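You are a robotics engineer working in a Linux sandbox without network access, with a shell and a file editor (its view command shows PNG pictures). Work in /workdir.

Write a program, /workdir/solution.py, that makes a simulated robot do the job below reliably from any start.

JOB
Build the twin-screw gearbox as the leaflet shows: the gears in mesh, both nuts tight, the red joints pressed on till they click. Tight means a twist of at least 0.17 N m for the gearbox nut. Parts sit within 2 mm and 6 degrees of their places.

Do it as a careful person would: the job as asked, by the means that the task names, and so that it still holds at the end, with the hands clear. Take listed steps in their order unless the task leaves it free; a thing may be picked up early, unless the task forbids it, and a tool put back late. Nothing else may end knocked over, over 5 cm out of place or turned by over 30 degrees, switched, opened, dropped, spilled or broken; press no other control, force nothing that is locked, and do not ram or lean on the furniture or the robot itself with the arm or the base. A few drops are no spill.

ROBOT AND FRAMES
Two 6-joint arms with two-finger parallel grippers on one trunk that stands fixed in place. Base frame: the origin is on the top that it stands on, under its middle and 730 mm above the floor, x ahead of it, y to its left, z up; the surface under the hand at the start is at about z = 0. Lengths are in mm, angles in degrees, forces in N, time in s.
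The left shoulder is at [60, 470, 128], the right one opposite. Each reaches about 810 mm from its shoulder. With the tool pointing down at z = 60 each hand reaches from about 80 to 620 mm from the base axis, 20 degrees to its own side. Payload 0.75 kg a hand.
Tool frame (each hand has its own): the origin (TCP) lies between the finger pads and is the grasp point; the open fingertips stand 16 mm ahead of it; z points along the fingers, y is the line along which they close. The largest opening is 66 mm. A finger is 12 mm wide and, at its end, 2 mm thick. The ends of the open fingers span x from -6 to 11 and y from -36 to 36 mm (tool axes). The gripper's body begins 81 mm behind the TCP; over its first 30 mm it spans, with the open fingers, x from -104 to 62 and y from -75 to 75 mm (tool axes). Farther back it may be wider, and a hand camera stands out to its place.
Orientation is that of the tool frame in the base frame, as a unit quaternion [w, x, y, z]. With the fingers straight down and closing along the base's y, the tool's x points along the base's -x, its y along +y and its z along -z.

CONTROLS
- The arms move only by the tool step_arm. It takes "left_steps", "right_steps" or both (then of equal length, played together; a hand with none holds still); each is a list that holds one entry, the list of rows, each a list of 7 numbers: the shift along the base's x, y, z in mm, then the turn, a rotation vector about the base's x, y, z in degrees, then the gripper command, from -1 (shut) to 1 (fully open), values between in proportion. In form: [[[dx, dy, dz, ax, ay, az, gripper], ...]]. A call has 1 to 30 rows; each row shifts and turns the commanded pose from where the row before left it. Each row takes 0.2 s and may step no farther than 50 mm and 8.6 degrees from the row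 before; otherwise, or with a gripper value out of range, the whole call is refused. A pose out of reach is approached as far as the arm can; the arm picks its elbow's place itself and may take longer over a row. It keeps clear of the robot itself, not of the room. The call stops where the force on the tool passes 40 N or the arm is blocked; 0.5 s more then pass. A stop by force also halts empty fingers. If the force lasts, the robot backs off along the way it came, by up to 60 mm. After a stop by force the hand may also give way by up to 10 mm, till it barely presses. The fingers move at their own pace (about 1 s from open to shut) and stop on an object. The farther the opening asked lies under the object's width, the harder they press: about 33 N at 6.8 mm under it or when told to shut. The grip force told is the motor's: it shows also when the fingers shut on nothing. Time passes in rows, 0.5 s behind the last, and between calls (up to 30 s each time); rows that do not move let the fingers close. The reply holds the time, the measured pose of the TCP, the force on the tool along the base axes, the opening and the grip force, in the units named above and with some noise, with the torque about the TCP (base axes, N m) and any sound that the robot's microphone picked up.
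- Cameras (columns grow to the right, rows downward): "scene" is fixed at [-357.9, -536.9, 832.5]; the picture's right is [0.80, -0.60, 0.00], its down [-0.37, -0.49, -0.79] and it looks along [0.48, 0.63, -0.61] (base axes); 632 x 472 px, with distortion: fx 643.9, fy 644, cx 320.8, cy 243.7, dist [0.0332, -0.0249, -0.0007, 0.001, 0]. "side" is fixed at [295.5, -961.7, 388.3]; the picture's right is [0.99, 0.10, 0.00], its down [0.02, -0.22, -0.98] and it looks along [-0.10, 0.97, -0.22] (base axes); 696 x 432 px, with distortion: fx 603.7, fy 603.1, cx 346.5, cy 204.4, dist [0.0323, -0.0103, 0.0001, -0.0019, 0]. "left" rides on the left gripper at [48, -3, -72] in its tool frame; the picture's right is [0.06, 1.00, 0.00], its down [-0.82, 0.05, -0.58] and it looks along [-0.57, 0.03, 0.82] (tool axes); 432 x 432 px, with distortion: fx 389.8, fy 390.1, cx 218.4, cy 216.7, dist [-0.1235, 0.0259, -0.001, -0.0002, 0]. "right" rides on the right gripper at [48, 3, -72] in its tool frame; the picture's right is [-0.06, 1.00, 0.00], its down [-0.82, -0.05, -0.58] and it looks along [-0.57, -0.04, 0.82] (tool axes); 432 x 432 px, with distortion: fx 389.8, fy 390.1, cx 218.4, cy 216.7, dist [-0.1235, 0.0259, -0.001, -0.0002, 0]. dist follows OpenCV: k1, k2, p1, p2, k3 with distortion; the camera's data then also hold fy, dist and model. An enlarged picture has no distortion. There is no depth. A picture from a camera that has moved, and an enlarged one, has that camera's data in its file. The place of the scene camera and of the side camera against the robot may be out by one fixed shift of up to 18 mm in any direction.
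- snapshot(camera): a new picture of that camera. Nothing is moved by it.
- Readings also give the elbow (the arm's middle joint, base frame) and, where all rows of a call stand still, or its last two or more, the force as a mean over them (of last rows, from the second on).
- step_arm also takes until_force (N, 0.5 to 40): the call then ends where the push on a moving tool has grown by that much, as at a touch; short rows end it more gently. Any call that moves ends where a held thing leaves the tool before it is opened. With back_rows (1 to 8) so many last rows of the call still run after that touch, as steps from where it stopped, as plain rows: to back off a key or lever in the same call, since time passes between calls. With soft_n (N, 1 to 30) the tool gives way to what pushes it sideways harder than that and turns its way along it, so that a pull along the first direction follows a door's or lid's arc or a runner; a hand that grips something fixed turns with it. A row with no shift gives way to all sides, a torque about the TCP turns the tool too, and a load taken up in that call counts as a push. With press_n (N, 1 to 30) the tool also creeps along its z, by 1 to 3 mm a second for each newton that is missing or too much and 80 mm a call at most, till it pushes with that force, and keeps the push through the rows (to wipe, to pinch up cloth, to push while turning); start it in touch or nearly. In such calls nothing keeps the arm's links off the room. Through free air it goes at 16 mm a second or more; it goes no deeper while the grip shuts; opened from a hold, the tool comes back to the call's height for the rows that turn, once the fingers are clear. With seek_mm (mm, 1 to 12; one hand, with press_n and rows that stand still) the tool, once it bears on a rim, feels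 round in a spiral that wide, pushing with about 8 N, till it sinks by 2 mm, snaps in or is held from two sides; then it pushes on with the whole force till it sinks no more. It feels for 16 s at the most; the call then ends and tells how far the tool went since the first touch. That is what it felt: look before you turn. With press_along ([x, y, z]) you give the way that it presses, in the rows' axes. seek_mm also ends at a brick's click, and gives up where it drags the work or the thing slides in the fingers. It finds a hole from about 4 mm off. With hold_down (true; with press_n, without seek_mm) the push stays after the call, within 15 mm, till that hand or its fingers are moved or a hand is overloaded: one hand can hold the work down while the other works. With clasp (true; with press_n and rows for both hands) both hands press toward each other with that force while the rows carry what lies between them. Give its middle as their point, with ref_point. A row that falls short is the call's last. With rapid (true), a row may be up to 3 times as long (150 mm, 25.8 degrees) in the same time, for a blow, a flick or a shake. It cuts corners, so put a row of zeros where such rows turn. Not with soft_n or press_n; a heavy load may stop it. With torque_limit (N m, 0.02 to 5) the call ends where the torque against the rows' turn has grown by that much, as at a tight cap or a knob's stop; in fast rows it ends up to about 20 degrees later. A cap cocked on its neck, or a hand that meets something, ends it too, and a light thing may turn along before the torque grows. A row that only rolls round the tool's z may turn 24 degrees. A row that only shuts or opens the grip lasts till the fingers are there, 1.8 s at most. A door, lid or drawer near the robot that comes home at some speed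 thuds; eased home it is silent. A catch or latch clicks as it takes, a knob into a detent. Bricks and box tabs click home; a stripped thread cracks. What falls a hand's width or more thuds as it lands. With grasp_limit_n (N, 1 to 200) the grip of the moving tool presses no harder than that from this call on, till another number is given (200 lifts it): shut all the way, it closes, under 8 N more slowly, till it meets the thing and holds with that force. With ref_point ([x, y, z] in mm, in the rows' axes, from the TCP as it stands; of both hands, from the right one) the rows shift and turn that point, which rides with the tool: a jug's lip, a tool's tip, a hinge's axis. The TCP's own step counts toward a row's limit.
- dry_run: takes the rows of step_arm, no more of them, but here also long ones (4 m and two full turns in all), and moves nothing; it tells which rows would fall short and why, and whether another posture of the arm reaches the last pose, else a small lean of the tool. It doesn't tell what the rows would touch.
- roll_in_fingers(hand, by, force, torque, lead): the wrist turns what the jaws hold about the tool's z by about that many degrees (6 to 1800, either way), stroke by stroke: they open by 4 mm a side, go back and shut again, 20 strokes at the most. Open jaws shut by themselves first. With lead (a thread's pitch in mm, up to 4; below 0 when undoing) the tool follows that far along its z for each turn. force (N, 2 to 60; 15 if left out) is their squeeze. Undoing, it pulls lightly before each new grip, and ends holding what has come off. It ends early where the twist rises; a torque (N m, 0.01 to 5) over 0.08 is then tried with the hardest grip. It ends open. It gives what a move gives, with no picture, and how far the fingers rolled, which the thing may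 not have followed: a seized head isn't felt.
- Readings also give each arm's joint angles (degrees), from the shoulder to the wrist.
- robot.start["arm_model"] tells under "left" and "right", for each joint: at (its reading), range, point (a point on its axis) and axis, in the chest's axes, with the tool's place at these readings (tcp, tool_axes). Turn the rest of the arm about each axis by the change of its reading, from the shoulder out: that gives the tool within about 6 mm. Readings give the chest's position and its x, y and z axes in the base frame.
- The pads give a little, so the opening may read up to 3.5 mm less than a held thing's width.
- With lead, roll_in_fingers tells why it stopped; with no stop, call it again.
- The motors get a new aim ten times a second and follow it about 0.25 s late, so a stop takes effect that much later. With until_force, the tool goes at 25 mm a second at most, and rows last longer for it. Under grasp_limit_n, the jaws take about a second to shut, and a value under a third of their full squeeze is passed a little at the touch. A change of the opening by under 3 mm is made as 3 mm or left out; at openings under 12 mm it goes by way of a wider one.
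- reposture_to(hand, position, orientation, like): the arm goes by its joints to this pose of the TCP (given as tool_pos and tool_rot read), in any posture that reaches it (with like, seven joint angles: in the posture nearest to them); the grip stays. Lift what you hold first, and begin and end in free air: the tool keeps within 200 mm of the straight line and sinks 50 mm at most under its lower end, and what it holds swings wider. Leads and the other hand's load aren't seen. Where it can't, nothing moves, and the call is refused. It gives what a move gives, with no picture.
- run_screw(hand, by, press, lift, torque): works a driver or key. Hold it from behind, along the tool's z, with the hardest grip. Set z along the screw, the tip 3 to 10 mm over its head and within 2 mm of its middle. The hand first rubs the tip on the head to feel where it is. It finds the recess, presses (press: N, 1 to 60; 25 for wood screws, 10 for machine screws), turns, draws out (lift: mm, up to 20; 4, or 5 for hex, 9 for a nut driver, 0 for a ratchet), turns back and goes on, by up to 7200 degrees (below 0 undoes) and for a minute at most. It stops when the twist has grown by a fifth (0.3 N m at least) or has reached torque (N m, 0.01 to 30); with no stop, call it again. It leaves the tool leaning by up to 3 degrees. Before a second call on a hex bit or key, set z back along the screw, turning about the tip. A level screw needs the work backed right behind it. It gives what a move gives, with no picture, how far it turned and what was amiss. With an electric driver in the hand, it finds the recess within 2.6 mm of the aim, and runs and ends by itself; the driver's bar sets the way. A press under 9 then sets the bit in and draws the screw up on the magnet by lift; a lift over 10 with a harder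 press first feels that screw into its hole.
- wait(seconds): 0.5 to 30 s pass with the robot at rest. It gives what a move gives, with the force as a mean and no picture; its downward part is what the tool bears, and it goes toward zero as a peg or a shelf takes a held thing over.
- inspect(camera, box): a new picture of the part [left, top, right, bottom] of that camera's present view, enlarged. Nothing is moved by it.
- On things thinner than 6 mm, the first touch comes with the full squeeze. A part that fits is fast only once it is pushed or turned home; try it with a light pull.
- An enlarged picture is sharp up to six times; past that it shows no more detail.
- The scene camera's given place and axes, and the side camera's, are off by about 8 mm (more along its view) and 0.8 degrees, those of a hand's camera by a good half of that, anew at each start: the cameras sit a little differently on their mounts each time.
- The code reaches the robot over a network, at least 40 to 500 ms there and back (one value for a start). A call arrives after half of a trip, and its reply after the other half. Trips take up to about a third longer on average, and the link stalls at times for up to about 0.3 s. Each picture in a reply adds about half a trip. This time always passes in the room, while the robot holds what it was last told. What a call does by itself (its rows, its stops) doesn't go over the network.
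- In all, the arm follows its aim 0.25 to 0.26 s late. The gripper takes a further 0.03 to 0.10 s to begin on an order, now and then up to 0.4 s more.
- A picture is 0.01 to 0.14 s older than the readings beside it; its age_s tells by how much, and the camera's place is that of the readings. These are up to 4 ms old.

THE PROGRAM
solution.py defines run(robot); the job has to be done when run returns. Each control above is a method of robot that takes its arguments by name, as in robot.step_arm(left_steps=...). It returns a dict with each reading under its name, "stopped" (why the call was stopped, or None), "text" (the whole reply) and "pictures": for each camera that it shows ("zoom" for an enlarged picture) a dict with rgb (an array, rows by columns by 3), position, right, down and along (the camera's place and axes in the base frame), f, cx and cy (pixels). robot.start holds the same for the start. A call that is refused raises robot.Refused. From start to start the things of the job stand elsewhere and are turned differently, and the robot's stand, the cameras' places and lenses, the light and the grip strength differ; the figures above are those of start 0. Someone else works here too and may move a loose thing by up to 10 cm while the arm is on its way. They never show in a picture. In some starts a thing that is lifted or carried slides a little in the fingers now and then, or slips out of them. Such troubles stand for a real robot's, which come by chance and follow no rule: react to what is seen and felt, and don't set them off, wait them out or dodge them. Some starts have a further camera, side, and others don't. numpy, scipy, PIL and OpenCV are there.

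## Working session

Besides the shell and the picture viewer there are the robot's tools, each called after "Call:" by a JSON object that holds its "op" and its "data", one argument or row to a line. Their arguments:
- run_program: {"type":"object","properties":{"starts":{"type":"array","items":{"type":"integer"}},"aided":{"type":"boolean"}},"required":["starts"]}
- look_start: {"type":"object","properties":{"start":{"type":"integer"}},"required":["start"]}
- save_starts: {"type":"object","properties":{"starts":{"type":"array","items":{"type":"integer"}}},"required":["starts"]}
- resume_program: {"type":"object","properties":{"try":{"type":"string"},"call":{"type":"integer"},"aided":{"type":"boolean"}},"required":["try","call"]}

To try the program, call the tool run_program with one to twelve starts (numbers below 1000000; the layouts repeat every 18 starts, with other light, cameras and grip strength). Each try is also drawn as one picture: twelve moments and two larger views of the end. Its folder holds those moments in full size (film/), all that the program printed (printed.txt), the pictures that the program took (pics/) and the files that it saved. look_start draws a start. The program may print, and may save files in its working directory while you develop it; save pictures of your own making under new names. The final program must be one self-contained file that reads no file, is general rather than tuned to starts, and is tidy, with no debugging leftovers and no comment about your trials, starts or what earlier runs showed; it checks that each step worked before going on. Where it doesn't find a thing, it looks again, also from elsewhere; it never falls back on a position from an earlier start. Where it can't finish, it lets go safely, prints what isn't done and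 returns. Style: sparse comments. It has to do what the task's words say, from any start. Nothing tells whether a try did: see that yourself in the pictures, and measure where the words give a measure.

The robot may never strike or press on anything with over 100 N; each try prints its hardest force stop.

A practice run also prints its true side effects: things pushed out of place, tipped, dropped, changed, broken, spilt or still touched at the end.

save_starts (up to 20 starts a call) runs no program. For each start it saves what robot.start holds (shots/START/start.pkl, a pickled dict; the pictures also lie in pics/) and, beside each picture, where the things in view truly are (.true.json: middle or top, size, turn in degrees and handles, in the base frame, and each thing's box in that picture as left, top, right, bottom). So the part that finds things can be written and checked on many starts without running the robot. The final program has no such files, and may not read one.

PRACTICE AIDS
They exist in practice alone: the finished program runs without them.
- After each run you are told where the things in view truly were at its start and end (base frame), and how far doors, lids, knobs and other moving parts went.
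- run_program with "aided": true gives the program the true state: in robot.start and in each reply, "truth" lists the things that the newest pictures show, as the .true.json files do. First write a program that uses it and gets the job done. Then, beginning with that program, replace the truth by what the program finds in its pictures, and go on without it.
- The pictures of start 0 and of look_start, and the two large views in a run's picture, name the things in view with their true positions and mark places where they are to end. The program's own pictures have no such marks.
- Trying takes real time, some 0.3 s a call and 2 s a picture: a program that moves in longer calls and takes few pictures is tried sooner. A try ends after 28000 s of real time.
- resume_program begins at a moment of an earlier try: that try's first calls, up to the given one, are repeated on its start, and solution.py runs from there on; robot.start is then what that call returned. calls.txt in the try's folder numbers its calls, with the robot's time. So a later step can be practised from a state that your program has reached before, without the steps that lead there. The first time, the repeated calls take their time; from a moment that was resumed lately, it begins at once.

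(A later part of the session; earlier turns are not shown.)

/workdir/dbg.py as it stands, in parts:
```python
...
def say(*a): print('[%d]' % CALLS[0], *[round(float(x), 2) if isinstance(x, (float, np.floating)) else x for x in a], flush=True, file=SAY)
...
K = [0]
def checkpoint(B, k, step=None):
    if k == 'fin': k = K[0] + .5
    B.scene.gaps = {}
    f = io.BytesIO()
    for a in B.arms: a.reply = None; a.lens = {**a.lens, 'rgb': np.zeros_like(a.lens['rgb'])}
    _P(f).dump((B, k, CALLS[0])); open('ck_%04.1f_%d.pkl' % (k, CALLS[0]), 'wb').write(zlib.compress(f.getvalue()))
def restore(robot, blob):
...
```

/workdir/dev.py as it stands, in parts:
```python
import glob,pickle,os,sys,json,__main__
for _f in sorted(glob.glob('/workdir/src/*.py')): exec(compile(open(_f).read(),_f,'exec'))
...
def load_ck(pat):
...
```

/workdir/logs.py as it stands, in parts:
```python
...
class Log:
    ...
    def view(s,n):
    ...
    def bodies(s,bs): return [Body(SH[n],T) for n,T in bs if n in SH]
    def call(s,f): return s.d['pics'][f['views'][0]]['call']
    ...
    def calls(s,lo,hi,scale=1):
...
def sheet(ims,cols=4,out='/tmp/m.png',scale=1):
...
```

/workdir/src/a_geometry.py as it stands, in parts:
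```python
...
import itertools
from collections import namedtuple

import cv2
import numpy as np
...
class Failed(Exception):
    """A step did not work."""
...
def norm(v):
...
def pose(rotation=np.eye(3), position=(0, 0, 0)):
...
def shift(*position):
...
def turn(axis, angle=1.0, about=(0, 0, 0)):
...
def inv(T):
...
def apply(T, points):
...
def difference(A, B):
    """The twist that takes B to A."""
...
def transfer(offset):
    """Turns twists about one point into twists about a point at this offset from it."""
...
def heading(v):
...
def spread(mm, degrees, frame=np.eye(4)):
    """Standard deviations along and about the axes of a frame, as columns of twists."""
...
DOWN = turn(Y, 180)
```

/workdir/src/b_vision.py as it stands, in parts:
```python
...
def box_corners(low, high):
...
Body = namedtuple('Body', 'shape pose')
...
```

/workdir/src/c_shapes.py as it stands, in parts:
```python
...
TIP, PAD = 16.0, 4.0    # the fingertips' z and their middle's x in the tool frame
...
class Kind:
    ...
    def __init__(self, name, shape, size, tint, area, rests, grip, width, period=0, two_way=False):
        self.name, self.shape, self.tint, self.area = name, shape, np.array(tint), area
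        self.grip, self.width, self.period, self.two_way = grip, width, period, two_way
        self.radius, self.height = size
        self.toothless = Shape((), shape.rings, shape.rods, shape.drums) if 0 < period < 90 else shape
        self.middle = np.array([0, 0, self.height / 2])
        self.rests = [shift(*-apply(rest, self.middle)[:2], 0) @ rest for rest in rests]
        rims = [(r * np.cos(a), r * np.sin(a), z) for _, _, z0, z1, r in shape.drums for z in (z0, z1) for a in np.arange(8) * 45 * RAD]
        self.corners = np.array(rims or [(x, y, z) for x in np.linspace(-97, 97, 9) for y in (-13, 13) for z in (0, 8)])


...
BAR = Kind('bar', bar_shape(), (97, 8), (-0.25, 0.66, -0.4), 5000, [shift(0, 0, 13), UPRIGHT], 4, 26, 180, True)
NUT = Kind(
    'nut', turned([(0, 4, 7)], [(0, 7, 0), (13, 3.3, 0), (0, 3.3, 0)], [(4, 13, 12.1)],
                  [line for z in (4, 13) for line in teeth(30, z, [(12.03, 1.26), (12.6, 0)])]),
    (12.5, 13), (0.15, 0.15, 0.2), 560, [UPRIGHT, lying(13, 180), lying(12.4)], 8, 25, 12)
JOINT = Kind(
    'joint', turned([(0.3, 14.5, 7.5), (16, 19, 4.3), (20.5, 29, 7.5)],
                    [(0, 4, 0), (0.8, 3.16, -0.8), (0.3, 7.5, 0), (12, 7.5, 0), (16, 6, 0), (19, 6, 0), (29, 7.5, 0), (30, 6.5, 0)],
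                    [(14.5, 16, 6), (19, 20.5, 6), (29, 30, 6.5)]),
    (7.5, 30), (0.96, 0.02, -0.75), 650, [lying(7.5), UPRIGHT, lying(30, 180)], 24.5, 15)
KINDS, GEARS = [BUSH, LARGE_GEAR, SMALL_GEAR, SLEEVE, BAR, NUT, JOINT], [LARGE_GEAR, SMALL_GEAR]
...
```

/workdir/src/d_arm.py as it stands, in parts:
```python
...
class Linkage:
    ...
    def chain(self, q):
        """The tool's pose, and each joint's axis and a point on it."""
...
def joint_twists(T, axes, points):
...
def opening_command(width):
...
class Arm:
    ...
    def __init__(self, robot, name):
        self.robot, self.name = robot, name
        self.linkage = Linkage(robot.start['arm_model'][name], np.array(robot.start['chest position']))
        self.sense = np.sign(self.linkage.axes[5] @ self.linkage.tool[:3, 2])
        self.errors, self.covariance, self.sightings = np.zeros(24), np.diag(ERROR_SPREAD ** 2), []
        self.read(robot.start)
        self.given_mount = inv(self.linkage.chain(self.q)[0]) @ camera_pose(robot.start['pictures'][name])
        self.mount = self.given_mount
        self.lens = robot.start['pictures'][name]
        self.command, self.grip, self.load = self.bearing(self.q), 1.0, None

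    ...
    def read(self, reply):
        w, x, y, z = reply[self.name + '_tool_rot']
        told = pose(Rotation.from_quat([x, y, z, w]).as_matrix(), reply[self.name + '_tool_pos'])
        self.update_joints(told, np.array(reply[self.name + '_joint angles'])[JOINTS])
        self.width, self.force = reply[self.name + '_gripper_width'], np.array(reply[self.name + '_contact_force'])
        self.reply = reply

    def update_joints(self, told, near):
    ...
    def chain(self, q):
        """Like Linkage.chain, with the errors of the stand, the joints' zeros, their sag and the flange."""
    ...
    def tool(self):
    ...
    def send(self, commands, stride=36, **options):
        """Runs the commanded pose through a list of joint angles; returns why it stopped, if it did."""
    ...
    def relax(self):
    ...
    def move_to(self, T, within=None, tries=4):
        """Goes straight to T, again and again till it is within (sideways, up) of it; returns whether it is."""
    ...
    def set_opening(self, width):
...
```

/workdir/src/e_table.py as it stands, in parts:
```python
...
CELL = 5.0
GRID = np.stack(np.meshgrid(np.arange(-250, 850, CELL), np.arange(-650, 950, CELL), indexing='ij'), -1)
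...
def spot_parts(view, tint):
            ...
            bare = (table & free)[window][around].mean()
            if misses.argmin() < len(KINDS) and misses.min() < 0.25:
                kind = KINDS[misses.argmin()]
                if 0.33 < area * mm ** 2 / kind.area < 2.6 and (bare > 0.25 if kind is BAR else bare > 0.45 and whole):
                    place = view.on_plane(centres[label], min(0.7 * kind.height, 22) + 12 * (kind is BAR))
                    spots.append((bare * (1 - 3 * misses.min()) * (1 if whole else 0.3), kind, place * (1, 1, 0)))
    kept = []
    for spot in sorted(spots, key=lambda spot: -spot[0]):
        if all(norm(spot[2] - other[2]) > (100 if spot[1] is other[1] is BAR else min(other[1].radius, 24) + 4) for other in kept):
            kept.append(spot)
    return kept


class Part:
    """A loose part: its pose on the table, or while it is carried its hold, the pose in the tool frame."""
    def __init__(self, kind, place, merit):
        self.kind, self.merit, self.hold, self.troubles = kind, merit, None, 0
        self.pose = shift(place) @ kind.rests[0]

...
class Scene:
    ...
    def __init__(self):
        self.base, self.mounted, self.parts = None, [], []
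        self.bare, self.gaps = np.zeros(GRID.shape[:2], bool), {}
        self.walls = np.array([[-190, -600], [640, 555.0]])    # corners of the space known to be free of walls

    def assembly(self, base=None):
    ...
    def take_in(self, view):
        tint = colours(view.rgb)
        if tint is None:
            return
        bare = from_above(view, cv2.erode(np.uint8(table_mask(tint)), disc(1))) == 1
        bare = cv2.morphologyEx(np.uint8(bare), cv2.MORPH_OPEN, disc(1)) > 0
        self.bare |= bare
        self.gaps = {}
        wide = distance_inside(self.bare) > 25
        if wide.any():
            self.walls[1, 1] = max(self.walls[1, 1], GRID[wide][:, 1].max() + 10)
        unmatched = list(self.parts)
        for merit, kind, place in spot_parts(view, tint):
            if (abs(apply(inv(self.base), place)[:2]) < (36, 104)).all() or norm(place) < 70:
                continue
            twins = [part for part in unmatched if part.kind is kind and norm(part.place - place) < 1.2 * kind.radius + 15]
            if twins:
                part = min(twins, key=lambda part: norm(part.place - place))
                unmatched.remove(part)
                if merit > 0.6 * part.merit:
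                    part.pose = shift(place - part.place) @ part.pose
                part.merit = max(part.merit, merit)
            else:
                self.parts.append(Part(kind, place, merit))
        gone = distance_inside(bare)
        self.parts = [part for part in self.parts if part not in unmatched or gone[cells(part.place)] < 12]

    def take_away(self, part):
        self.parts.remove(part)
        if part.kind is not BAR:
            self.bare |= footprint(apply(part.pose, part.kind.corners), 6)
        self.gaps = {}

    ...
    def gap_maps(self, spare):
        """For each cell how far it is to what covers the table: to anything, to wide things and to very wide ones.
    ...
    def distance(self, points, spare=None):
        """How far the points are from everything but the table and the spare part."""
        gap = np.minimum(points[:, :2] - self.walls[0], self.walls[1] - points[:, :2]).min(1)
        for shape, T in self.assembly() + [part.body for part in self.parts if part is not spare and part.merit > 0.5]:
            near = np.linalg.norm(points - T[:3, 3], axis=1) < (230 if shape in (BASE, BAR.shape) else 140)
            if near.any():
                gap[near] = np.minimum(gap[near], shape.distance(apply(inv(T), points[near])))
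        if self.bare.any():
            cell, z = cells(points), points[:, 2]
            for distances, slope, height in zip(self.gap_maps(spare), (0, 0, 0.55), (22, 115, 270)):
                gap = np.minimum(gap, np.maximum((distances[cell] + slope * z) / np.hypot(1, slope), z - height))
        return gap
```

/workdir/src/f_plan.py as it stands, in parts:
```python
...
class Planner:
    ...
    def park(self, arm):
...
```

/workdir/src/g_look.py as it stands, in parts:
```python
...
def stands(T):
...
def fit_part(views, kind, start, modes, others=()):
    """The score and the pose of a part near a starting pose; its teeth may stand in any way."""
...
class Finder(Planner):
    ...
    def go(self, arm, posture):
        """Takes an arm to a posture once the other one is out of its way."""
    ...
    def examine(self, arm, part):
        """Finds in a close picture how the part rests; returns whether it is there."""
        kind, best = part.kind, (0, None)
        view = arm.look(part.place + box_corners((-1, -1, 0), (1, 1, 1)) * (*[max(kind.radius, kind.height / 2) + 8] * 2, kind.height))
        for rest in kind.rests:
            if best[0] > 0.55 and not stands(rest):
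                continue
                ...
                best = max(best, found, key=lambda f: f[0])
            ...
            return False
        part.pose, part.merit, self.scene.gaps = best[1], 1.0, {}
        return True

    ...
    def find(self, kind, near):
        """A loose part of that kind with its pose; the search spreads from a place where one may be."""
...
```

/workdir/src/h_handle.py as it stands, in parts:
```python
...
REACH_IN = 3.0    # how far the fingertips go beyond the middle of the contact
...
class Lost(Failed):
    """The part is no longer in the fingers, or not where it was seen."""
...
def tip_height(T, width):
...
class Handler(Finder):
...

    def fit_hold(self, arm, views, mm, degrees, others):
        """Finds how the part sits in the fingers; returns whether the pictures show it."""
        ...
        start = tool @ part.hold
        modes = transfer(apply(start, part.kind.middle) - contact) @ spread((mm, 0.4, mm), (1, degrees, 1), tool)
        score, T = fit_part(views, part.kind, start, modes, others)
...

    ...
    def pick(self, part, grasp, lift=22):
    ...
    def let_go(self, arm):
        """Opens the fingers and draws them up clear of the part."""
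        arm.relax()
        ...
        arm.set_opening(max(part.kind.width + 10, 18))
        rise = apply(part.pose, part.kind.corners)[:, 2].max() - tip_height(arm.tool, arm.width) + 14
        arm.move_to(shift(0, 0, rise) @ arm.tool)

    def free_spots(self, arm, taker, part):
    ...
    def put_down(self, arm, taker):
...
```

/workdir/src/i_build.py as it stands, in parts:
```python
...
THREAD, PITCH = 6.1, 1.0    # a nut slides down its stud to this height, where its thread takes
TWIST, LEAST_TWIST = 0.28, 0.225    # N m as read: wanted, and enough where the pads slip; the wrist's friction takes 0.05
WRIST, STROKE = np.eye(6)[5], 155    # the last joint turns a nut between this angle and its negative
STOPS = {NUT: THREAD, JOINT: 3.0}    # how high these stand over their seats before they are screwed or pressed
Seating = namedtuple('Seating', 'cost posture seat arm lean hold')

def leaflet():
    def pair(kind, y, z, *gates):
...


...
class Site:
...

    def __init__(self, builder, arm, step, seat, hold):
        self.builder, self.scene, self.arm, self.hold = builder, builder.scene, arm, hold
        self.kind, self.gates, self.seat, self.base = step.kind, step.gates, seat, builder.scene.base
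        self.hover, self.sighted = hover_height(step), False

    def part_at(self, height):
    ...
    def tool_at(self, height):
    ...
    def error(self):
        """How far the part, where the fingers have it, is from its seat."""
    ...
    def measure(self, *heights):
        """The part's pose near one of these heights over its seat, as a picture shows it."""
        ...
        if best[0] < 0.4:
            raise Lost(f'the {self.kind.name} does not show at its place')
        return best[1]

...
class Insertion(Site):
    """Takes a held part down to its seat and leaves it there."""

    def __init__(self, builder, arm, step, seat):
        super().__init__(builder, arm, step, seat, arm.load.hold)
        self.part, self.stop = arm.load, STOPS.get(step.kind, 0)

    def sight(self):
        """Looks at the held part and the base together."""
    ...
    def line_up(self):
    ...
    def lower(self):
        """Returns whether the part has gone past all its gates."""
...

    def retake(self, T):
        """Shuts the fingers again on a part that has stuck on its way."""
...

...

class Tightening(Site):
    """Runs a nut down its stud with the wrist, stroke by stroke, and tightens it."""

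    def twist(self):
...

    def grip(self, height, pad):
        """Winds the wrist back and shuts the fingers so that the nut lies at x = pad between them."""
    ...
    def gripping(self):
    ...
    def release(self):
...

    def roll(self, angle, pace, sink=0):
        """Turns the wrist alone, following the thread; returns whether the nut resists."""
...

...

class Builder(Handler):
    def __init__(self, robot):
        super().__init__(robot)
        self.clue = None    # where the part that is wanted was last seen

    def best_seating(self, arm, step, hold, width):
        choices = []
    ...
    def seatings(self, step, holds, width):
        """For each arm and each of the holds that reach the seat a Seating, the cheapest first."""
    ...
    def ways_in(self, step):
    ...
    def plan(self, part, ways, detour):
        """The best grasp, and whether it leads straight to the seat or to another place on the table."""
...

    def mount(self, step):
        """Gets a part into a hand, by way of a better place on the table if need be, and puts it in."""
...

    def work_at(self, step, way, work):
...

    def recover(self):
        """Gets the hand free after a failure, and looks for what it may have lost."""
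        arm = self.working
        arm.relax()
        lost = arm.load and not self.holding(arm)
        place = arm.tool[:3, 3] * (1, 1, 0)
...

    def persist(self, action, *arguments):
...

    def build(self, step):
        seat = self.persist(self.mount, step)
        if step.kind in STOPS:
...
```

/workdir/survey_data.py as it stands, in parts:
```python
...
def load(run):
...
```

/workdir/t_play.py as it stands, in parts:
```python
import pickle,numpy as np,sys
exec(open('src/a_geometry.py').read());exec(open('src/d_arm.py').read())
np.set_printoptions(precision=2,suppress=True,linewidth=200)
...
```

```bash
cd /workdir && cat src/b_vision.py
```

```text
# ---------------------------------------------------------------- fitting shapes to pictures

def hull(corners):
    return np.unique(ConvexHull(corners).equations.round(6), axis=0)


def box_corners(low, high):
    return np.array(list(itertools.product(*zip(low, high))), float)


class Shape:
    """Visible edges (lines, rings, rod outlines) and the solids (rods, drums, blocks) that hide them.

    A ring is (x, y, z, radius, depth under the face); rods and drums are (x, y, z0, z1, radius).
    """

    def __init__(self, lines=(), rings=(), rods=(), drums=(), blocks=()):
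        self.lines = np.array(lines, float).reshape(-1, 2, 3)
        self.rings, self.rods = list(rings), list(rods)
        self.drums = list(rods) + list(drums)
        self.blocks = [hull(corners) for corners in blocks]

    def edges(self, eye, scale):
        """Points on the edges, their tangents and their depths under a face; scale is px per mm at 1 mm."""
        lines = list(self.lines)
        for x, y, z0, z1, r in self.rods:
            facing = np.arctan2(eye[1] - y, eye[0] - x)
            half = np.arccos(min(1, r / max(np.hypot(eye[0] - x, eye[1] - y), 1e-6)))
            for a in (facing - half, facing + half):
                lines.append(np.array([[x + r * np.cos(a), y + r * np.sin(a), z] for z in (z0, z1)]))
        a, b = np.array(lines).reshape(-1, 2, 3).transpose(1, 0, 2)
        ray = (a + b) / 2 - eye
        counts = (np.linalg.norm(np.cross(b - a, ray), axis=1) * scale / (ray * ray).sum(1)).clip(1, 250).astype(int)
        line = np.repeat(np.arange(len(a)), counts)
        share = (np.arange(len(line)) - (np.cumsum(counts) - counts)[line] + 0.5) / counts[line]
        span = (b - a)[line]
        out = [np.c_[a[line] + share[:, None] * span, span / np.linalg.norm(span, axis=1, keepdims=True), 0 * share]]
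        for x, y, z, r, depth in self.rings:
            n = int(np.clip(2 * np.pi * r * scale / norm(eye - (x, y, z)), 8, 200))
            a = np.arange(n) * 2 * np.pi / n
            out.append(np.c_[x + r * np.cos(a), y + r * np.sin(a), z + 0 * a, -np.sin(a), np.cos(a), 0 * a, depth + 0 * a])
        out = np.vstack(out)
        return out[:, :3], out[:, 3:6], out[:, 6]

    def hides(self, points, eye, margin):
        """Which points lie behind the solids, these grown by margin."""
        d = eye - points + 1e-7
        hidden = np.zeros(len(points), bool)
        for x, y, z0, z1, r in self.drums:
            p = points[:, :2] - (x, y)
            a, b = (d[:, :2] ** 2).sum(1), (p * d[:, :2]).sum(1)
            disc = b * b - a * ((p * p).sum(1) - (r + margin) ** 2)
            root = np.sqrt(np.maximum(disc, 0))
            ends = (np.array([[z0 - margin], [z1 + margin]]) - points[:, 2]) / d[:, 2]
            enter, leave = np.maximum((-b - root) / a, ends.min(0)), np.minimum((-b + root) / a, ends.max(0))
            hidden |= (enter < leave) & (leave > 0) & (enter < 1)
        for planes in self.blocks:
            rate = d @ planes[:, :3].T + 1e-12
            t = (margin - planes[:, 3] - points @ planes[:, :3].T) / rate
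            hidden |= np.where(rate < 0, t, 0).max(1).clip(0) < np.where(rate > 0, t, 1).min(1).clip(None, 1)
        return hidden

    def distance(self, points):
        """How far the points lie outside the solids."""
        out = [(points @ planes[:, :3].T + planes[:, 3]).max(1) for planes in self.blocks]
        for x, y, z0, z1, r in self.drums:
            gaps = np.c_[np.hypot(*(points[:, :2] - (x, y)).T) - r, abs(points[:, 2] - (z0 + z1) / 2) - (z1 - z0) / 2]
            out.append(np.hypot(*gaps.clip(0).T) + gaps.max(1).clip(None, 0))
        return np.min(out, 0)


Body = namedtuple('Body', 'shape pose')
Fit = namedtuple('Fit', 'motion score count information')


class View:
    """An undistorted picture with its camera's pose and its oriented edge points."""

    def __init__(self, picture, camera, fingers=()):
        self.rgb, self.camera, self.fingers = picture['rgb'], camera, list(fingers)
        self.f, self.centre = picture['f'], np.array([picture['cx'], picture['cy']])
        self.size = np.array(self.rgb.shape[1::-1])
        self.find_edges()

    def find_edges(self):
        image = cv2.GaussianBlur(self.rgb.astype(np.float32), (0, 0), 0.9)
        image += 0.6 * (cv2.GaussianBlur(image, (0, 0), 0.7) - cv2.GaussianBlur(image.mean(2), (0, 0), 0.7)[..., None])
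        gx, gy = cv2.Scharr(image, -1, 1, 0) / 32, cv2.Scharr(image, -1, 0, 1) / 32
        a, b = (gx * gx - gy * gy).sum(2), 2 * (gx * gy).sum(2)
        strength, angle = np.sqrt(np.hypot(a, b)), np.arctan2(b, a) / 2
        floor = max(1.6, 2.8 * np.percentile(strength, 35))
        grid = np.mgrid[:self.size[1], :self.size[0]][::-1].astype(np.float32)
        step = np.array([np.cos(angle), np.sin(angle)])
        before, after = (cv2.remap(strength, *(grid + s * step), cv2.INTER_LINEAR) for s in (-1, 1))
        peak = (strength > floor) & (strength >= before) & (strength > after)
        peak[:2], peak[-2:], peak[:, :2], peak[:, -2:] = False, False, False, False
        offset = 0.5 * (before - after)[peak] / (before - 2 * strength + after)[peak]
        self.points = (grid[:, peak] + offset * step[:, peak]).T
        self.normals = step[:, peak].T
        self.weights = strength[peak] ** 2 / (strength[peak] ** 2 + (1.5 * floor) ** 2)
        self.trees, self.maps = {}, {}

    def project(self, points):
        q = (points - self.camera[:3, 3]) @ self.camera[:3, :3]
        return q[..., :2] / np.maximum(q[..., 2:], 1) * self.f + self.centre

    def rays(self, pixels):
        q = (np.asarray(pixels) - self.centre) / self.f
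        return np.concatenate([q, np.ones_like(q[..., :1])], -1) @ self.camera[:3, :3].T

    def on_plane(self, pixels, height):
        d, eye = self.rays(pixels), self.camera[:3, 3]
        return eye + d * (height - eye[2]) / np.minimum(d[..., 2:], -1e-3)

    def inside(self, pixels, border=3):
        return ((pixels > border) & (pixels < self.size - 1 - border)).all(-1)

    def hidden(self, points, bodies, margin=-0.15):
        out = np.zeros(len(points), bool)
        for shape, T in bodies:
            out |= shape.hides(apply(inv(T), points), apply(inv(T), self.camera[:3, 3]), margin)
        return out

    def outline(self, bodies, others=(), border=3):
        """The bodies' edge points that this picture should show, with their tangents."""
        out = []
        for shape, T in bodies:
            points, tangents, depth = shape.edges(apply(inv(T), self.camera[:3, 3]), self.f / 4)
            out.append(np.c_[apply(T, points), tangents @ T[:3, :3].T, apply(T, points + np.outer(depth, Z))])
        out = np.vstack(out)
        out = out[self.inside(self.project(out[:, :3]), border)]
        out = out[~self.hidden(out[:, 6:], [*bodies, *others]) & ~self.hidden(out[:, :3], self.fingers, 0.4)]
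        out = out[np.linspace(0, len(out) - 1, min(len(out), 700)).astype(int)]
        return out[:, :3], out[:, 3:6]

    def linearise(self, points, tangents, about):
        """Pixels, edge normals, and the pixels' rates for a twist about a point."""
        R = self.camera[:3, :3]
        q = (points - self.camera[:3, 3]) @ R
        depth = np.maximum(q[:, 2:], 1)
        rate = (R.T[:2] - (q[:, :2] / depth)[..., None] * R[:, 2]) * (self.f / depth)[..., None]
        along = np.einsum('nij,nj->ni', rate, tangents)
        normals = along[:, ::-1] * (-1, 1) / (np.linalg.norm(along, axis=1, keepdims=True) + 1e-9)
        rate = np.concatenate([rate, np.cross((points - about)[:, None], rate) * RAD], 2)
        return q[:, :2] / depth * self.f + self.centre, normals, rate

    def match(self, pixels, normals, sigma):
        """For each model point: how far off the like-turned edges near it lie, and how well they support it."""
        def key(p, n):
            return np.c_[p, (2 + 2 * sigma) * np.c_[n[:, 0] ** 2 - n[:, 1] ** 2, 2 * n[:, 0] * n[:, 1]]]
        if len(self.points) < 10:
            return np.zeros(len(pixels)), np.zeros(len(pixels))
        if sigma not in self.trees:
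            self.trees[sigma] = cKDTree(key(self.points, self.normals))
        distance, near = self.trees[sigma].query(key(pixels, normals), 4, distance_upper_bound=3 * sigma + 2)
        near = near % len(self.points)
        offset = ((self.points[near] - pixels[:, None]) * normals[:, None]).sum(2)
        weight = self.weights[near] * np.exp(-0.5 * ((offset / sigma) ** 2 + (distance / (1.5 * sigma + 1.5)) ** 2))
        return (weight * offset).sum(1) / (weight.sum(1) + 1e-9), weight.max(1)

    def edge_maps(self, cell):
        """One blurred map of the edges for each of eight directions."""
        if cell not in self.maps:
            maps = np.zeros((8, *(self.size[::-1] / cell + 2).astype(int)), np.float32)
            u, v = np.rint(self.points / cell).astype(int).T
            turned = np.floor(np.arctan2(self.normals[:, 1], self.normals[:, 0]) / np.pi * 8).astype(int)
            for side in (0, 1):
                np.maximum.at(maps, ((turned + side) % 8, v, u), self.weights)
            maps = np.array([cv2.GaussianBlur(cv2.dilate(m, np.ones((2, 2))), (0, 0), 1.2) for m in maps])
            self.maps[cell] = maps - maps.mean(0)
        return self.maps[cell]

    def best_shifts(self, pixels, normals, covariance, blur, count):
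        """The shifts in the picture at which most model points come to lie on like-turned edges."""
        cell = blur / 1.5
        reach = np.minimum(3.2 * np.sqrt(np.diag(covariance)) / cell + 1, 90).astype(int)
        maps = np.pad(self.edge_maps(cell), ((0, 0), (2 * reach[1],) * 2, (2 * reach[0],) * 2))
        score = np.zeros(2 * reach[::-1] + 1, np.float32)
        turned = np.rint(np.arctan2(normals[:, 1], normals[:, 0]) / np.pi * 8).astype(int) % 8
        for (u, v), k in zip(np.rint(pixels / cell + 0.5).astype(int) + reach, turned):
            patch = maps[k, max(v, 0):v + score.shape[0], max(u, 0):u + score.shape[1]]
            if patch.shape == score.shape:
                score += patch
        shifts = (np.mgrid[:score.shape[0], :score.shape[1]][::-1].transpose(1, 2, 0) - reach) * cell
        score *= np.exp(-0.02 * (shifts @ np.linalg.inv(covariance) * shifts).sum(2))
        peaks = score >= cv2.dilate(score, np.ones((5, 5)))
        return shifts[peaks][np.argsort(-score[peaks])[:count]]


def fit(views, bodies, modes, others=(), about=None, tries=8):
    """The rigid motion, within the spread `modes`, that lays the bodies' edges on those in the pictures."""
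    about = bodies[0].pose[:3, 3] if about is None else about
    random, k = np.random.default_rng(0), modes.shape[1]

    def carry(M, points, tangents):
        return apply(M, points), tangents @ M[:3, :3].T

    def outlines(a, border=3):
        M = motion(modes @ a, about)
        return [carry(inv(M), *v.outline([Body(s, M @ T) for s, T in bodies], others, border)) for v in views]

    def descend(a, samples, sigmas):
        for sigma in sigmas:
            M, centre = motion(modes @ a, about), about + (modes @ a)[:3]
            H, g, support = np.zeros((6, 6)), np.zeros(6), []
            for view, sample in zip(views, samples):
                pixels, normals, rate = view.linearise(*carry(M, *sample), centre)
                offset, weight = view.match(pixels, normals, sigma)
                J = np.einsum('ni,nij->nj', normals, rate)
                H += (J.T * weight) @ J / (4 * sigma ** 2)
                g += (J.T * weight) @ offset / (4 * sigma ** 2)
                support.append(weight)
            step = np.linalg.solve(modes.T @ H @ modes + np.eye(k), modes.T @ g - a)
            a = a + step * (1.4 if sigma > 1 else 1)
        return a, np.concatenate(support), H

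    samples = outlines(np.zeros(k), -60)
    lead, sample = max(zip(views, samples), key=lambda pair: len(pair[1][0]))
    if len(sample[0]) < 8:
        return Fit(np.eye(4), 0.0, 0, np.zeros((6, 6)))
    rate = lead.linearise(*sample, about)[2]
    mean = rate.mean(0) @ modes
    covariance = mean @ mean.T + np.eye(2)
    gain = mean.T @ np.linalg.inv(covariance)
    free = np.eye(k) - gain @ mean
    _, warps, ways = np.linalg.svd(((rate @ modes - mean) @ free).reshape(-1, k) / np.sqrt(len(rate)), full_matrices=False)
    blur = float(np.clip(np.round(norm(warps) * 0.4), 2, 5))
    starts = [np.zeros(k)]
    for n, share in enumerate([0, *np.linspace(-2.8, 2.8, tries if warps[0] > 1 else 0)]):
        a = free @ ways.T @ np.r_[share, random.normal(size=k - 1) * 0.7 * (n > 0)]
        shifted, normals, _ = lead.linearise(*carry(motion(modes @ a, about), *sample), about)
        starts += [a + gain @ offset for offset in lead.best_shifts(shifted, normals, covariance, blur, 1 if n else 3)]
    schedule = [blur] * 3 + [s for s in (4.0, 3.0, 3.0, 2.0, 2.0) if s < blur] + [1.4, 1.4, 1.0, 1.0]
    a = max((descend(a, samples, schedule) for a in starts), key=lambda f: f[1].sum() - f[0] @ f[0])[0]
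    for sigmas in ([1.4, 1.0, 1.0], [0.7] * 3):
        a, support, H = descend(a, outlines(a), sigmas)
    return Fit(motion(modes @ a, about), float(support.mean()) if len(support) else 0.0, len(support), H)
```

```bash
cd /workdir && python3 - <<'E'
from logs import *
L=Log('022_start10');A=L.calls(836,840);L0=Log('022_start0');B=L0.calls(700,713)
print(len(A),len(B))
sheet((A+B)[:9],3,scale=1)
E
```

```text
2 4
```

View /tmp/m.png

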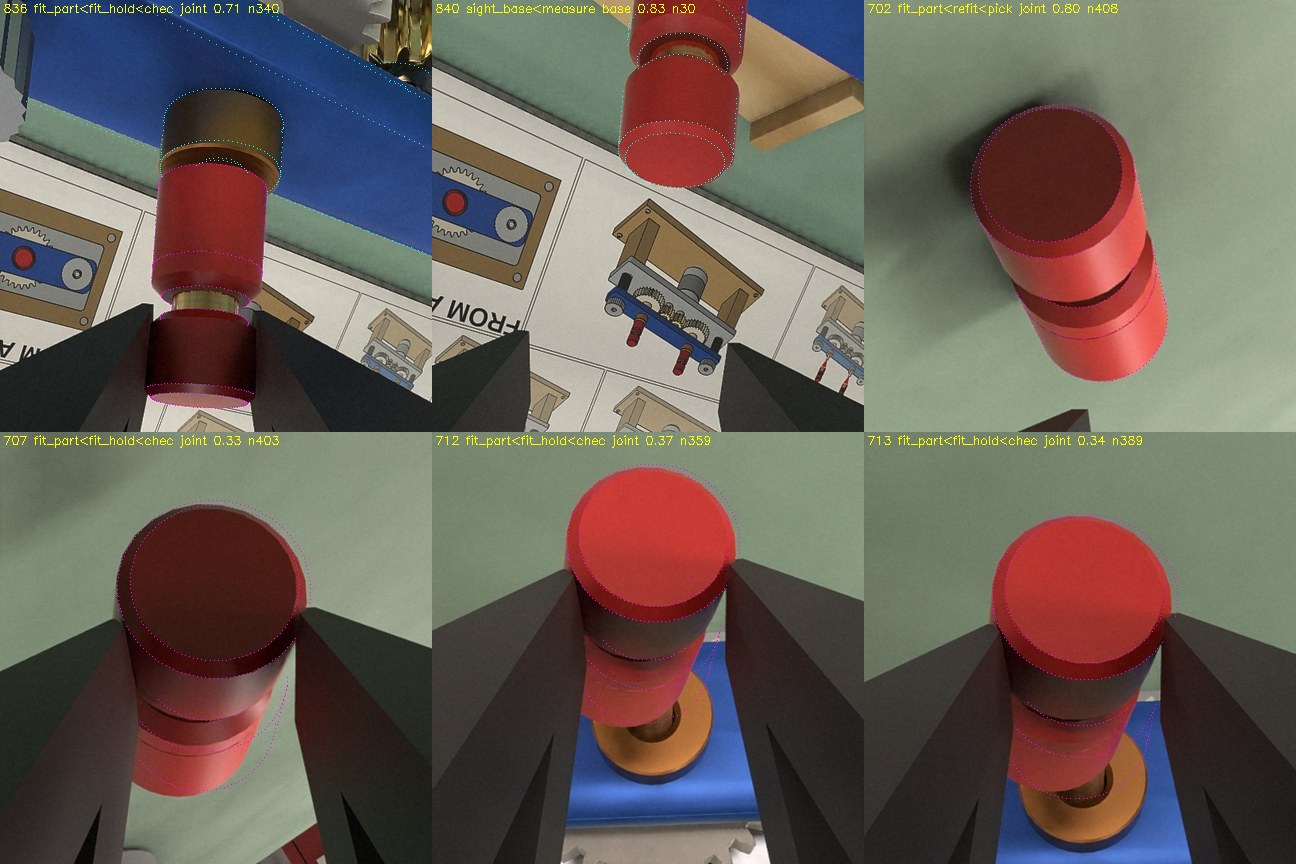

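```bash
cd /workdir && tail -32 runs/022_start1/say.txt | cut -c1-200 | head -14; cat > t_map.py <<'E'
from dev import *
def draw_map(B,spare=None,s=3,out='/tmp/map.png',box=(-100,700,-350,700)):
    sc=B.scene;im=np.zeros((*GRID.shape[:2],3),np.uint8);im[sc.bare]=(60,120,60)
    g=sc.gap_maps(spare)
    im[(g[1]<0)]=(200,120,0);im[g[2]<0]=(200,0,200)
    im=cv2.resize(im,None,fx=s,fy=s,interpolation=cv2.INTER_NEAREST)
    P=lambda p:tuple(int(v) for v in ((np.array(p[:2])-GRID[0,0])/CELL*s+s/2)[::-1])
    for p in sc.parts:
        cv2.polylines(im,[cv2.convexHull(np.array([P(c) for c in apply(p.pose,p.kind.corners)]))],True,(255,255,255) if p.merit>.5 else (255,0,0))
        cv2.putText(im,p.kind.name[:2]+'%.1f'%p.merit,P(p.place+(0,10,0)),0,.35,(255,255,0))
    cv2.polylines(im,[cv2.convexHull(np.array([P(c) for c in apply(sc.base,box_corners((-40,-108,0),(40,108,0)))]))],True,(0,255,255))
    a,b=P((box[0],box[2])),P((box[1],box[3]));im=im[a[1]:b[1],a[0]:b[0]]
    Image.fromarray(im).save(out);return im
if __name__=='__main__':
    ims=[draw_map(load_ck(a)) for a in sys.argv[1:]];Image.fromarray(np.hstack(ims)).save('/tmp/map.png')
E
python3 t_map.py '022_start1/ck_07.0*' '022_start0/ck_13.0*'
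```

```text
[228]   base 0.58 459 [ 0.22 -0.2  -0.2   0.    0.11 -0.14]
[228]   measured 0 0.58 [-0.04 -0.27 -0.4   0.44 -0.13 -0.33]
[228]   measured 4 0.58 [-0.08 -0.19 -0.18  0.42 -0.15 -0.28]
[228]   measured 17 0.25 [-0.06  0.76  8.21 -4.76 -3.49 -1.94]
[228]   measured 10.5 0.58 [-0.08 -0.18 -0.24  0.65 -0.1  -0.28]
[231] FAILED the sleeve cannot be grasped
[236] FAILED the sleeve cannot be grasped
[241] sleeve [441.47 447.15   0.  ] [-0.01  0.    1.  ] left direct 0.29 0.0 lean 0.0 [  2.62  12.28 107.56  -1.6   61.36  61.76]
[243]  pick 0.74 [-0.53  0.21 -0.09  0.35 -0.19 -0.  ]
[245]  at [-0.84  0.35 -0.87  0.01  0.1   0.02]
[248]  hold [-0.92  0.21 -0.91 -0.38 -0.45  0.01] 13.9
[248]  insert 0.39 [ 62.51  29.81  58.86  -1.29  92.06 105.53]
[251]   hold [-0.03  0.    0.06  0.    0.02 -0.  ]
[251]   base 0.86 301 [ 0.11  0.27  0.32 -0.21  0.04  0.12]
```

View /tmp/map.png

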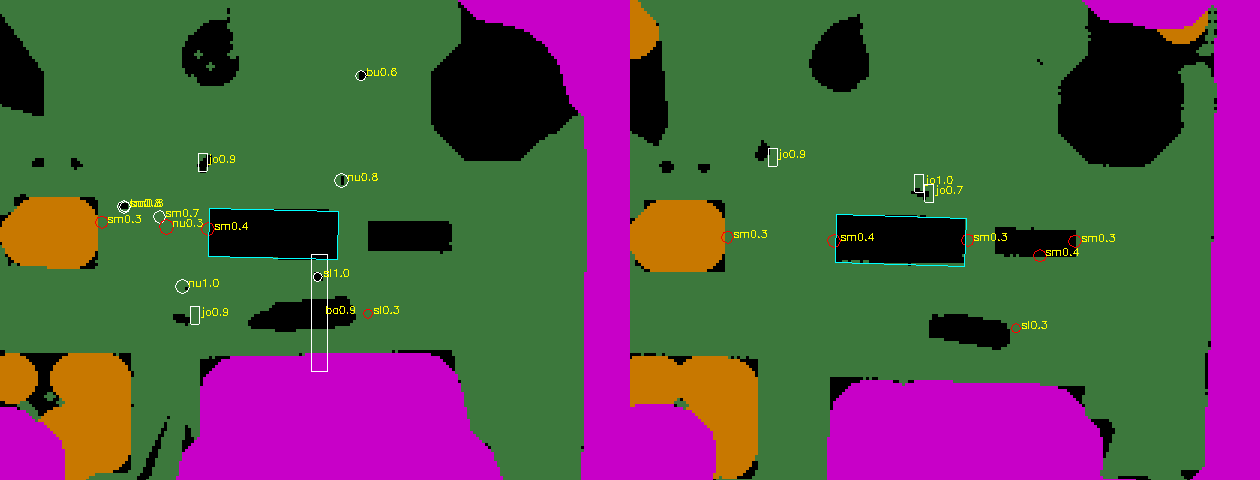

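```bash
cd /workdir && cat > ed.py <<'E'
def rep(f,a,b,n=1):
    s=open(f).read();assert s.count(a)>=1,(f,a);assert n==0 or s.count(a)==n,(f,a,s.count(a));open(f,'w').write(s.replace(a,b))
def between(f,a,b,new):
    s=open(f).read();i=s.index(a);j=s.index(b,i) if b else len(s);open(f,'w').write(s[:i]+new+s[j:])
E
python3 - <<'E'
from ed import *
f='src/c_shapes.py'
rep(f,"        self.middle = np.array([0, 0, self.height / 2])\n","        self.middle, self.extent = np.array([0, 0, self.height / 2]), max(self.radius, self.height / 2)\n")
f='src/e_table.py'
rep(f,"(100 if spot[1] is other[1] is BAR else min(other[1].radius, 24) + 4)","(100 if spot[1] is other[1] is BAR else min(other[1].extent, 20) + 8)")
rep(f,"self.kind, self.merit, self.hold, self.troubles = kind, merit, None, 0\n","self.kind, self.merit, self.hold, self.troubles, self.examined = kind, merit, None, 0, False\n")
rep(f,"""        self.base, self.mounted, self.parts = None, [], []
""","""        self.base, self.mounted, self.parts, self.pending = None, [], [], []
""")
rep(f,"norm(part.place - place) < 1.2 * kind.radius + 15]","norm(part.place - place) < kind.extent + 18]")
rep(f,"""    def take_away(self, part):""","""    def confirm(self, part, T):
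        \"\"\"Notes a part's exact pose, and forgets what else was thought to be there.\"\"\"
        part.pose, part.merit, part.examined, self.gaps = T, 1.0, True, {}
        self.parts = [part] + [other for other in self.parts if other is not part and (
            other.examined or part.kind.shape.distance(apply(inv(T), [other.place + 8 * Z]))[0] > 14)]

    def take_away(self, part):""")
rep(f,"""        for shape, T in self.assembly() + [part.body for part in self.parts if part is not spare and part.merit > 0.5]:
""","""        loose = [part for part in self.parts if part is not spare and part.merit > 0.5 and (part.examined or part.kind is not BAR)]
        for shape, T in self.assembly() + self.pending + [part.body for part in loose]:
""")
f='src/g_look.py'
rep(f,"(*[max(kind.radius, kind.height / 2) + 8] * 2, kind.height)","(kind.extent + 8, kind.extent + 8, kind.height)")
rep(f,"        part.pose, part.merit, self.scene.gaps = best[1], 1.0, {}\n","        self.scene.confirm(part, best[1])\n")
f='src/h_handle.py'
rep(f,"spread((mm, 0.4, mm), (1, degrees, 1), tool)","spread((mm, mm / 3, mm), (degrees / 3, degrees, degrees / 4), tool)")
rep(f,'''and draws them up clear of the part."""''','''and draws them back clear of the part."""''')
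rep(f,"""        rise = apply(part.pose, part.kind.corners)[:, 2].max() - tip_height(arm.tool, arm.width) + 14
        arm.move_to(shift(0, 0, rise) @ arm.tool)
""","""        arm.move_to(arm.tool @ shift(0, 0, apply(part.hold, part.kind.corners)[:, 2].min() - TIP - 14))
""")
f='src/d_arm.py'
rep(f,"        self.reply = reply\n","        self.reply, self.heard = reply, self.heard + str(reply.get('heard', ''))\n")
rep(f,"        self.read(robot.start)\n","        self.heard = ''\n        self.read(robot.start)\n")
f='src/i_build.py'
rep(f,"STOPS = {NUT: THREAD, JOINT: 3.0}","STOPS = {NUT: THREAD, JOINT: 5.0}")
rep(f,"""    def __init__(self, builder, arm, step, seat):
        super().__init__(builder, arm, step, seat, arm.load.hold)
        self.part, self.stop = arm.load, STOPS.get(step.kind, 0)
""","""    def __init__(self, builder, arm, step, seat, hold):
        super().__init__(builder, arm, step, seat, hold)
        self.part = arm.load or Part(step.kind, np.zeros(3), 1)
        self.stop, self.slack = STOPS.get(step.kind, 0), 3.5 if step.kind is JOINT else 1.8
""")
between(f,"    def retake(self, T):","class Tightening(Site):",'''    def settled(self):
        """Returns whether the free part is down; where it has stuck on its way, the fingers take it again."""
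        T = self.measure(self.stop, self.stop + 4, *self.gates)
        if self.height(T) < self.stop + self.slack:
            if self.kind in GEARS:
                self.seat = self.seat @ turn(Z, heading((inv(self.part_at(0)) @ T)[:3, 0]))
            return True
        target = shift(apply(T, self.kind.middle) - apply(self.part_at(0), self.kind.middle)) @ self.tool_at(0)
        self.arm.move_to(target, (1.5, 1.5))
        self.arm.set_opening(0)
        self.arm.load, self.part.hold = self.part, self.hold
        self.arm.move_to(self.tool_at(self.hover))
        return False

    def run(self):
        if not self.arm.load and self.settled():
            return self.seat
        self.sight()
        for _ in range(3):
            self.line_up()
            through = self.lower()
            self.sight()
            say('  seen', self.error)
            if through and self.error[2] < min(self.stop + self.slack + 1.2, self.gates[-1] - 3):
                self.builder.let_go(self.arm)
                if self.settled():
                    return self.seat
            else:
                self.arm.move_to(self.tool_at(self.hover))
        raise Failed(f'the {self.kind.name} does not go in')


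''')
rep(f,"""            raise Lost(f'the {self.kind.name} does not show at its place')""","""            raise Absent(f'the {self.kind.name} does not show at its place')""")
rep(f,"""def leaflet():""","""class Absent(Failed):
    \"\"\"The part is not at its seat.\"\"\"


def leaflet():""")
between(f,"    def roll(self, angle, pace, sink=0):","class Builder(Handler):",'''    def roll(self, angle, pace, limit, sink=0):
        """Turns the wrist alone, following the thread; returns whether the twist grew by the limit."""
        arm = self.arm
        rates = joint_twists(*arm.linkage.chain(arm.command))
        goal = arm.command + np.linalg.solve(rates, [0, 0, -angle / 360 * PITCH - sink, 0, 0, 0]) + arm.sense * WRIST * angle
        stopped = arm.send(list(np.linspace(arm.command, goal, int(angle / pace) + 2)[1:]), torque_limit=limit)
        if stopped and 'torque' not in stopped:
            raise Failed(f'the {arm.name} arm was stopped: {stopped}')
        return bool(stopped)

    def run_down(self, height, sink):
        """One stroke, slow near the seat; returns the nut's new height and whether it resists."""
        arm, resists = self.arm, False
        self.grip(max(height, 0), -arm.errors[18])
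        while arm.roll < STROKE - 10 and self.gripping() and not resists:
            before, free = arm.roll, (height - 0.6) / PITCH * 360
            resists = self.roll(min(STROKE - before, max(free, 78)), 6.9 if free > 78 else 3, 0.15, sink) or self.twist() > 0.15
            height, sink = height - (arm.roll - before) / 360 * PITCH, 0
            say('  rolled', height, arm.roll, self.error[:3], arm.force, self.twist(), arm.width)
        self.release()
        return height, resists

    def cinch(self, height, limit=TWIST):
        """Turns the nut on a little, held in the pads' middle; returns whether it stood the full twist."""
        self.grip(max(height, 0), PAD)
        stood = self.roll(45, 3, limit)
        say('  cinch', limit, stood, self.arm.roll + STROKE, self.twist(), self.error[:3], self.arm.force, self.arm.width)
        self.release()
        return stood

    def run(self):
        height = self.height(self.measure(THREAD, 3, 0))
        height, stood = THREAD if height > THREAD - 1.5 else height - 0.5, 0
        for stroke in range(14):
            height, resists = self.run_down(height, 2.0 * (stroke == 0))
            stood = resists and sum(self.cinch(height, limit) for limit in (0.2, 0.25, 0.3, 0.35, 0.25))
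            if stood > 1:
                break
        self.arm.move_to(shift(0, 0, 24) @ self.arm.tool)
        if self.height(self.measure(0, 3, THREAD)) > 1.8 or stood < 2:
            raise Failed('the nut is not tight')


class Pressing(Site):
    """Presses a joint home with the shut fingertips."""

    def run(self):
        arm = self.arm
        height = self.height(self.measure(STOPS[JOINT], 0, 9))
        arm.set_opening(0)
        arm.move_to(self.tool_at(height + 4), (1, 2))
        for force in (15, 22, 30):
            arm.step([np.zeros(6)] * 8, press_n=force, press_along=[0, 0, -1])
            say('  press', force, self.error, arm.force)
            if self.error[2] < 1.5 and any(sound in other.heard for sound in ('snap', 'click') for other in self.builder.arms):
                break
        arm.move_to(self.tool_at(self.hover))
        arm.set_opening(30)
        if self.height(self.measure(0, STOPS[JOINT])) > 1.3:
            raise Failed('the joint is not home')


''')
rep(f,"TWIST, LEAST_TWIST = 0.28, 0.225    # N m as read: wanted, and enough where the pads slip; the wrist's friction takes 0.05","TWIST = 0.25    # N m")
rep(f,"""        self.clue = None    # where the part that is wanted was last seen
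""","""        self.clue = None    # where the part that is wanted was last seen
        self.visited = False    # whether it has been over its seat, and may be there
""")
between(f,"    def mount(self, step):","    def recover(self):",'''    def work_at(self, step, way, width, work):
        """Takes an empty hand over a seat at which a part stands."""
        self.scene.pending = [Body(step.kind.toothless, self.scene.base @ shift(0, 0, step.gates[0]) @ way.seat)]
        way.arm.grip = opening_command(width)
        self.go(way.arm, way.posture)
        self.scene.pending = []
        return work(self, way.arm, step, way.seat, way.hold).run()

    def mount(self, step):
        """Gets a part into a hand, by way of a better place on the table if need be, and puts it in."""
        ways, direct = self.ways_in(step), len(self.mishaps) % 2 == 1
        if self.visited and not self.working.load:
            with suppress(Absent):
                return self.work_at(step, ways[0], step.kind.width + 12, Insertion)
        self.visited = False
        for moves in range(4):
            if not self.working.load:
                part = self.find(step.kind, ways[0].arm.shoulder * (1, 0.55, 0) + 200 * X if self.clue is None else self.clue)
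                self.clue, part.troubles = part.place, part.troubles + 1
                grasp, direct = self.plan(part, ways, 6 + 10 * moves + 6 * (step.kind is JOINT))
                self.pick(part, grasp)
                part.troubles -= 1
            arm, part = self.working, self.working.load
            best = direct and self.best_seating(arm, step, part.hold, step.kind.width + 10)
            if best:
                say(' insert', best.cost, best.posture)
                self.go(arm, best.posture)
                self.clue, self.visited = None, True
                return Insertion(self, arm, step, best.tag, part.hold).run()
            self.put_down(arm, ways[0].arm)
            self.clue = part.place
        raise Failed(f'the {step.kind.name} cannot be taken the right way up')

    def build(self, step):
        seat = self.mount(step)
        checkpoint(self, 'fin', step)
        if step.kind is NUT:
            self.work_at(step, self.ways_in(step)[0], NUT.width + 11, Tightening)
        if step.kind is JOINT:
            holds = [(lean, shift(PAD, 0, TIP) @ turn(Y, -lean) @ inv(DOWN) @ shift(0, 0, -JOINT.height)) for lean in (0, 10, -10, 20, -20)]
            self.work_at(step, self.seatings(step, lambda arm: holds, 30)[0], 30, Pressing)
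        self.scene.mounted.append((step.kind, seat))
        self.clue, self.visited, self.left.heard, self.right.heard = None, False, '', ''

''')
rep(f,"""        arm = self.working
        arm.relax()
        lost""","""        arm, self.scene.pending = self.working, []
        arm.relax()
        lost""")
between(f,"    def build(self, step):\n        seat = self.persist",None,'''    def finish(self):
        """Sets down what a hand still holds, and takes the hands away."""
        with suppress(Failed):
            if self.working.load:
                self.put_down(self.working, self.working)
        for arm in sorted(self.arms, key=lambda arm: arm is not self.working):
            if arm.load:
                arm.set_opening(arm.width + 11)
            arm.load, self.working = None, arm
            self.park(arm)


def run(robot):
    builder, steps = Builder(robot), leaflet()
    try:
        builder.persist(builder.survey)
        while steps:
            checkpoint(builder, 15 - len(steps))
            builder.persist(builder.build, steps[0])
            steps.pop(0)
    except Failed as failure:
        print(f'Given up: {failure}. Not done: {", ".join(step.kind.name for step in steps)}.')
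    try:
        builder.persist(builder.finish)
    except Failed as failure:
        print(f'The hands are not taken away: {failure}.')
''')
rep('src/a_geometry.py',"from collections import namedtuple\n","from collections import namedtuple\nfrom contextlib import suppress\n")
rep('dbg.py',"""    if k == 'fin': k = K[0] + .5
""","""    if k == 'fin':
        if step.kind not in STOPS: return
        k = K[0] + .5
    else: K[0] = k
""")
open('exp3.py','w').write('''

_run = run
def experiment(robot):
    if 'BLOB' not in globals(): return _run(robot)
    B,k0=restore(robot,BLOB)
    for k,step in list(enumerate(leaflet()))[int(k0):]:
        checkpoint(B,k)
        B.persist(B.build,step)
    B.persist(B.finish)
''')
open('exp8.py','w').write('''
def things(arm,box=(0,0,432,432)):
    t=arm.robot.inspect(camera=arm.name,box=list(box)).get('truth',[]);return t['things'] if isinstance(t,dict) else t
_cinch=Tightening.cinch
def cinch(self,height,limit):
    def yaw():
        T=self.part_at(0)[:3,3];return [x['yaw'] for x in things(self.arm,(100,60,340,300)) if x['name']=='gearbox nut' and norm(np.array(x['centre'])-T)<40]
    if limit==0.2: say('  yaw',yaw())
    r=_cinch(self,height,limit);say('  yaw',yaw());return r
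Tightening.cinch=cinch
''')
E
grep -n "leaflet()" -A6 src/i_build.py | head -12; python3 -c "
from dev import *
print(len(leaflet()))"
```

```text
16:def leaflet():
17-    def pair(kind, y, z, *gates):
18-        return [Step(kind, shift(0, side * y, z), gates) for side in (-1, 1)]
19-    return [*pair(BUSH, HOLES, 67, 7), *pair(LARGE_GEAR, HOLES, 68, 14), *pair(SMALL_GEAR, PINS, 82, 17, 10.5),
20-            *pair(SLEEVE, STUDS, PLATE, 48.2), Step(BAR, shift(0, 0, 102) @ turn(Z, 90), (20.3,)),
21-            *pair(NUT, STUDS, 110, 12.2), *pair(BUSH, HOLES, 103, 29, 7), *pair(JOINT, HOLES, 120, 12)]
22-
--
401:    builder, steps = Builder(robot), leaflet()
402-    try:
403-        builder.persist(builder.survey)
404-        while steps:
15
```

```bash
cd /workdir && python3 - <<'E'
from ed import *
rep('src/i_build.py',"T = self.measure(self.stop, self.stop + 4, *self.gates)","T = self.measure(*dict.fromkeys((self.stop, 0, self.stop + 4, *self.gates)))")
from logs import *
L=Log('022_start0')
for f in L.fits:
    if L.call(f) in(707,712,713) and 'fit_hold' in f['who']:
        v=L.view(f['views'][0]);F=v.fingers;tool=F[0].pose.copy();tool[:3,3]=(F[0].pose[:3,3]+F[1].pose[:3,3])/2
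        start=f['start'][0][1];contact=apply(tool,(PAD,0,TIP-REACH_IN));out=[]
        for mm,degrees in ((1.5,4),(4,12),(6,28)):
            modes=transfer(apply(start,JOINT.middle)-contact)@spread((mm,mm/3,mm),(degrees/3,degrees,degrees/4),tool)
            s,T=fit_part([v],JOINT,start,modes,L.bodies(f['others']));out.append((round(s,2),difference(inv(tool)@T,inv(tool)@start)))
        print(L.call(f),round(f['score'],2),out)
E
```

```text
707 0.33 [(0.31, array([-0.42, -1.87,  1.88,  3.55, -2.76,  2.16])), (0.78, array([-0.64, -3.76,  1.17,  6.98, -4.02,  4.39])), (0.27, array([ 1.51, -1.04,  8.55,  1.88,  5.72,  1.31]))]
707 0.31 [(0.31, array([-0.42, -1.87,  1.88,  3.55, -2.76,  2.16])), (0.78, array([-0.64, -3.76,  1.17,  6.98, -4.02,  4.39])), (0.27, array([ 1.51, -1.04,  8.55,  1.88,  5.72,  1.31]))]
707 0.27 [(0.31, array([-0.42, -1.87,  1.88,  3.55, -2.76,  2.16])), (0.78, array([-0.64, -3.76,  1.17,  6.98, -4.02,  4.39])), (0.27, array([ 1.51, -1.04,  8.55,  1.88,  5.72,  1.31]))]
712 0.37 [(0.37, array([-0.25, -1.16, -1.12,  2.61, -5.28,  1.9 ])), (0.4, array([-0.25, -1.63, -1.37,  3.39, -5.49,  2.44])), (0.31, array([ 0.73, -1.05,  2.95,  2.28, -0.08,  1.77]))]
713 0.34 [(0.34, array([-0.31, -1.03, -1.23,  2.39, -5.46,  1.77])), (0.38, array([-0.28, -1.56, -1.54,  3.26, -5.67,  2.39])), (0.27, array([ 1.61, -0.38,  3.88,  1.21,  2.27,  1.13]))]
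713 0.34 [(0.34, array([-0.31, -1.03, -1.23,  2.39, -5.46,  1.77])), (0.38, array([-0.28, -1.56, -1.54,  3.26, -5.67,  2.39])), (0.27, array([ 1.61, -0.38,  3.88,  1.21,  2.27,  1.13]))]
713 0.25 [(0.34, array([-0.31, -1.03, -1.23,  2.39, -5.46,  1.77])), (0.38, array([-0.28, -1.56, -1.54,  3.26, -5.67,  2.39])), (0.27, array([ 1.61, -0.38,  3.88,  1.21,  2.27,  1.13]))]
```

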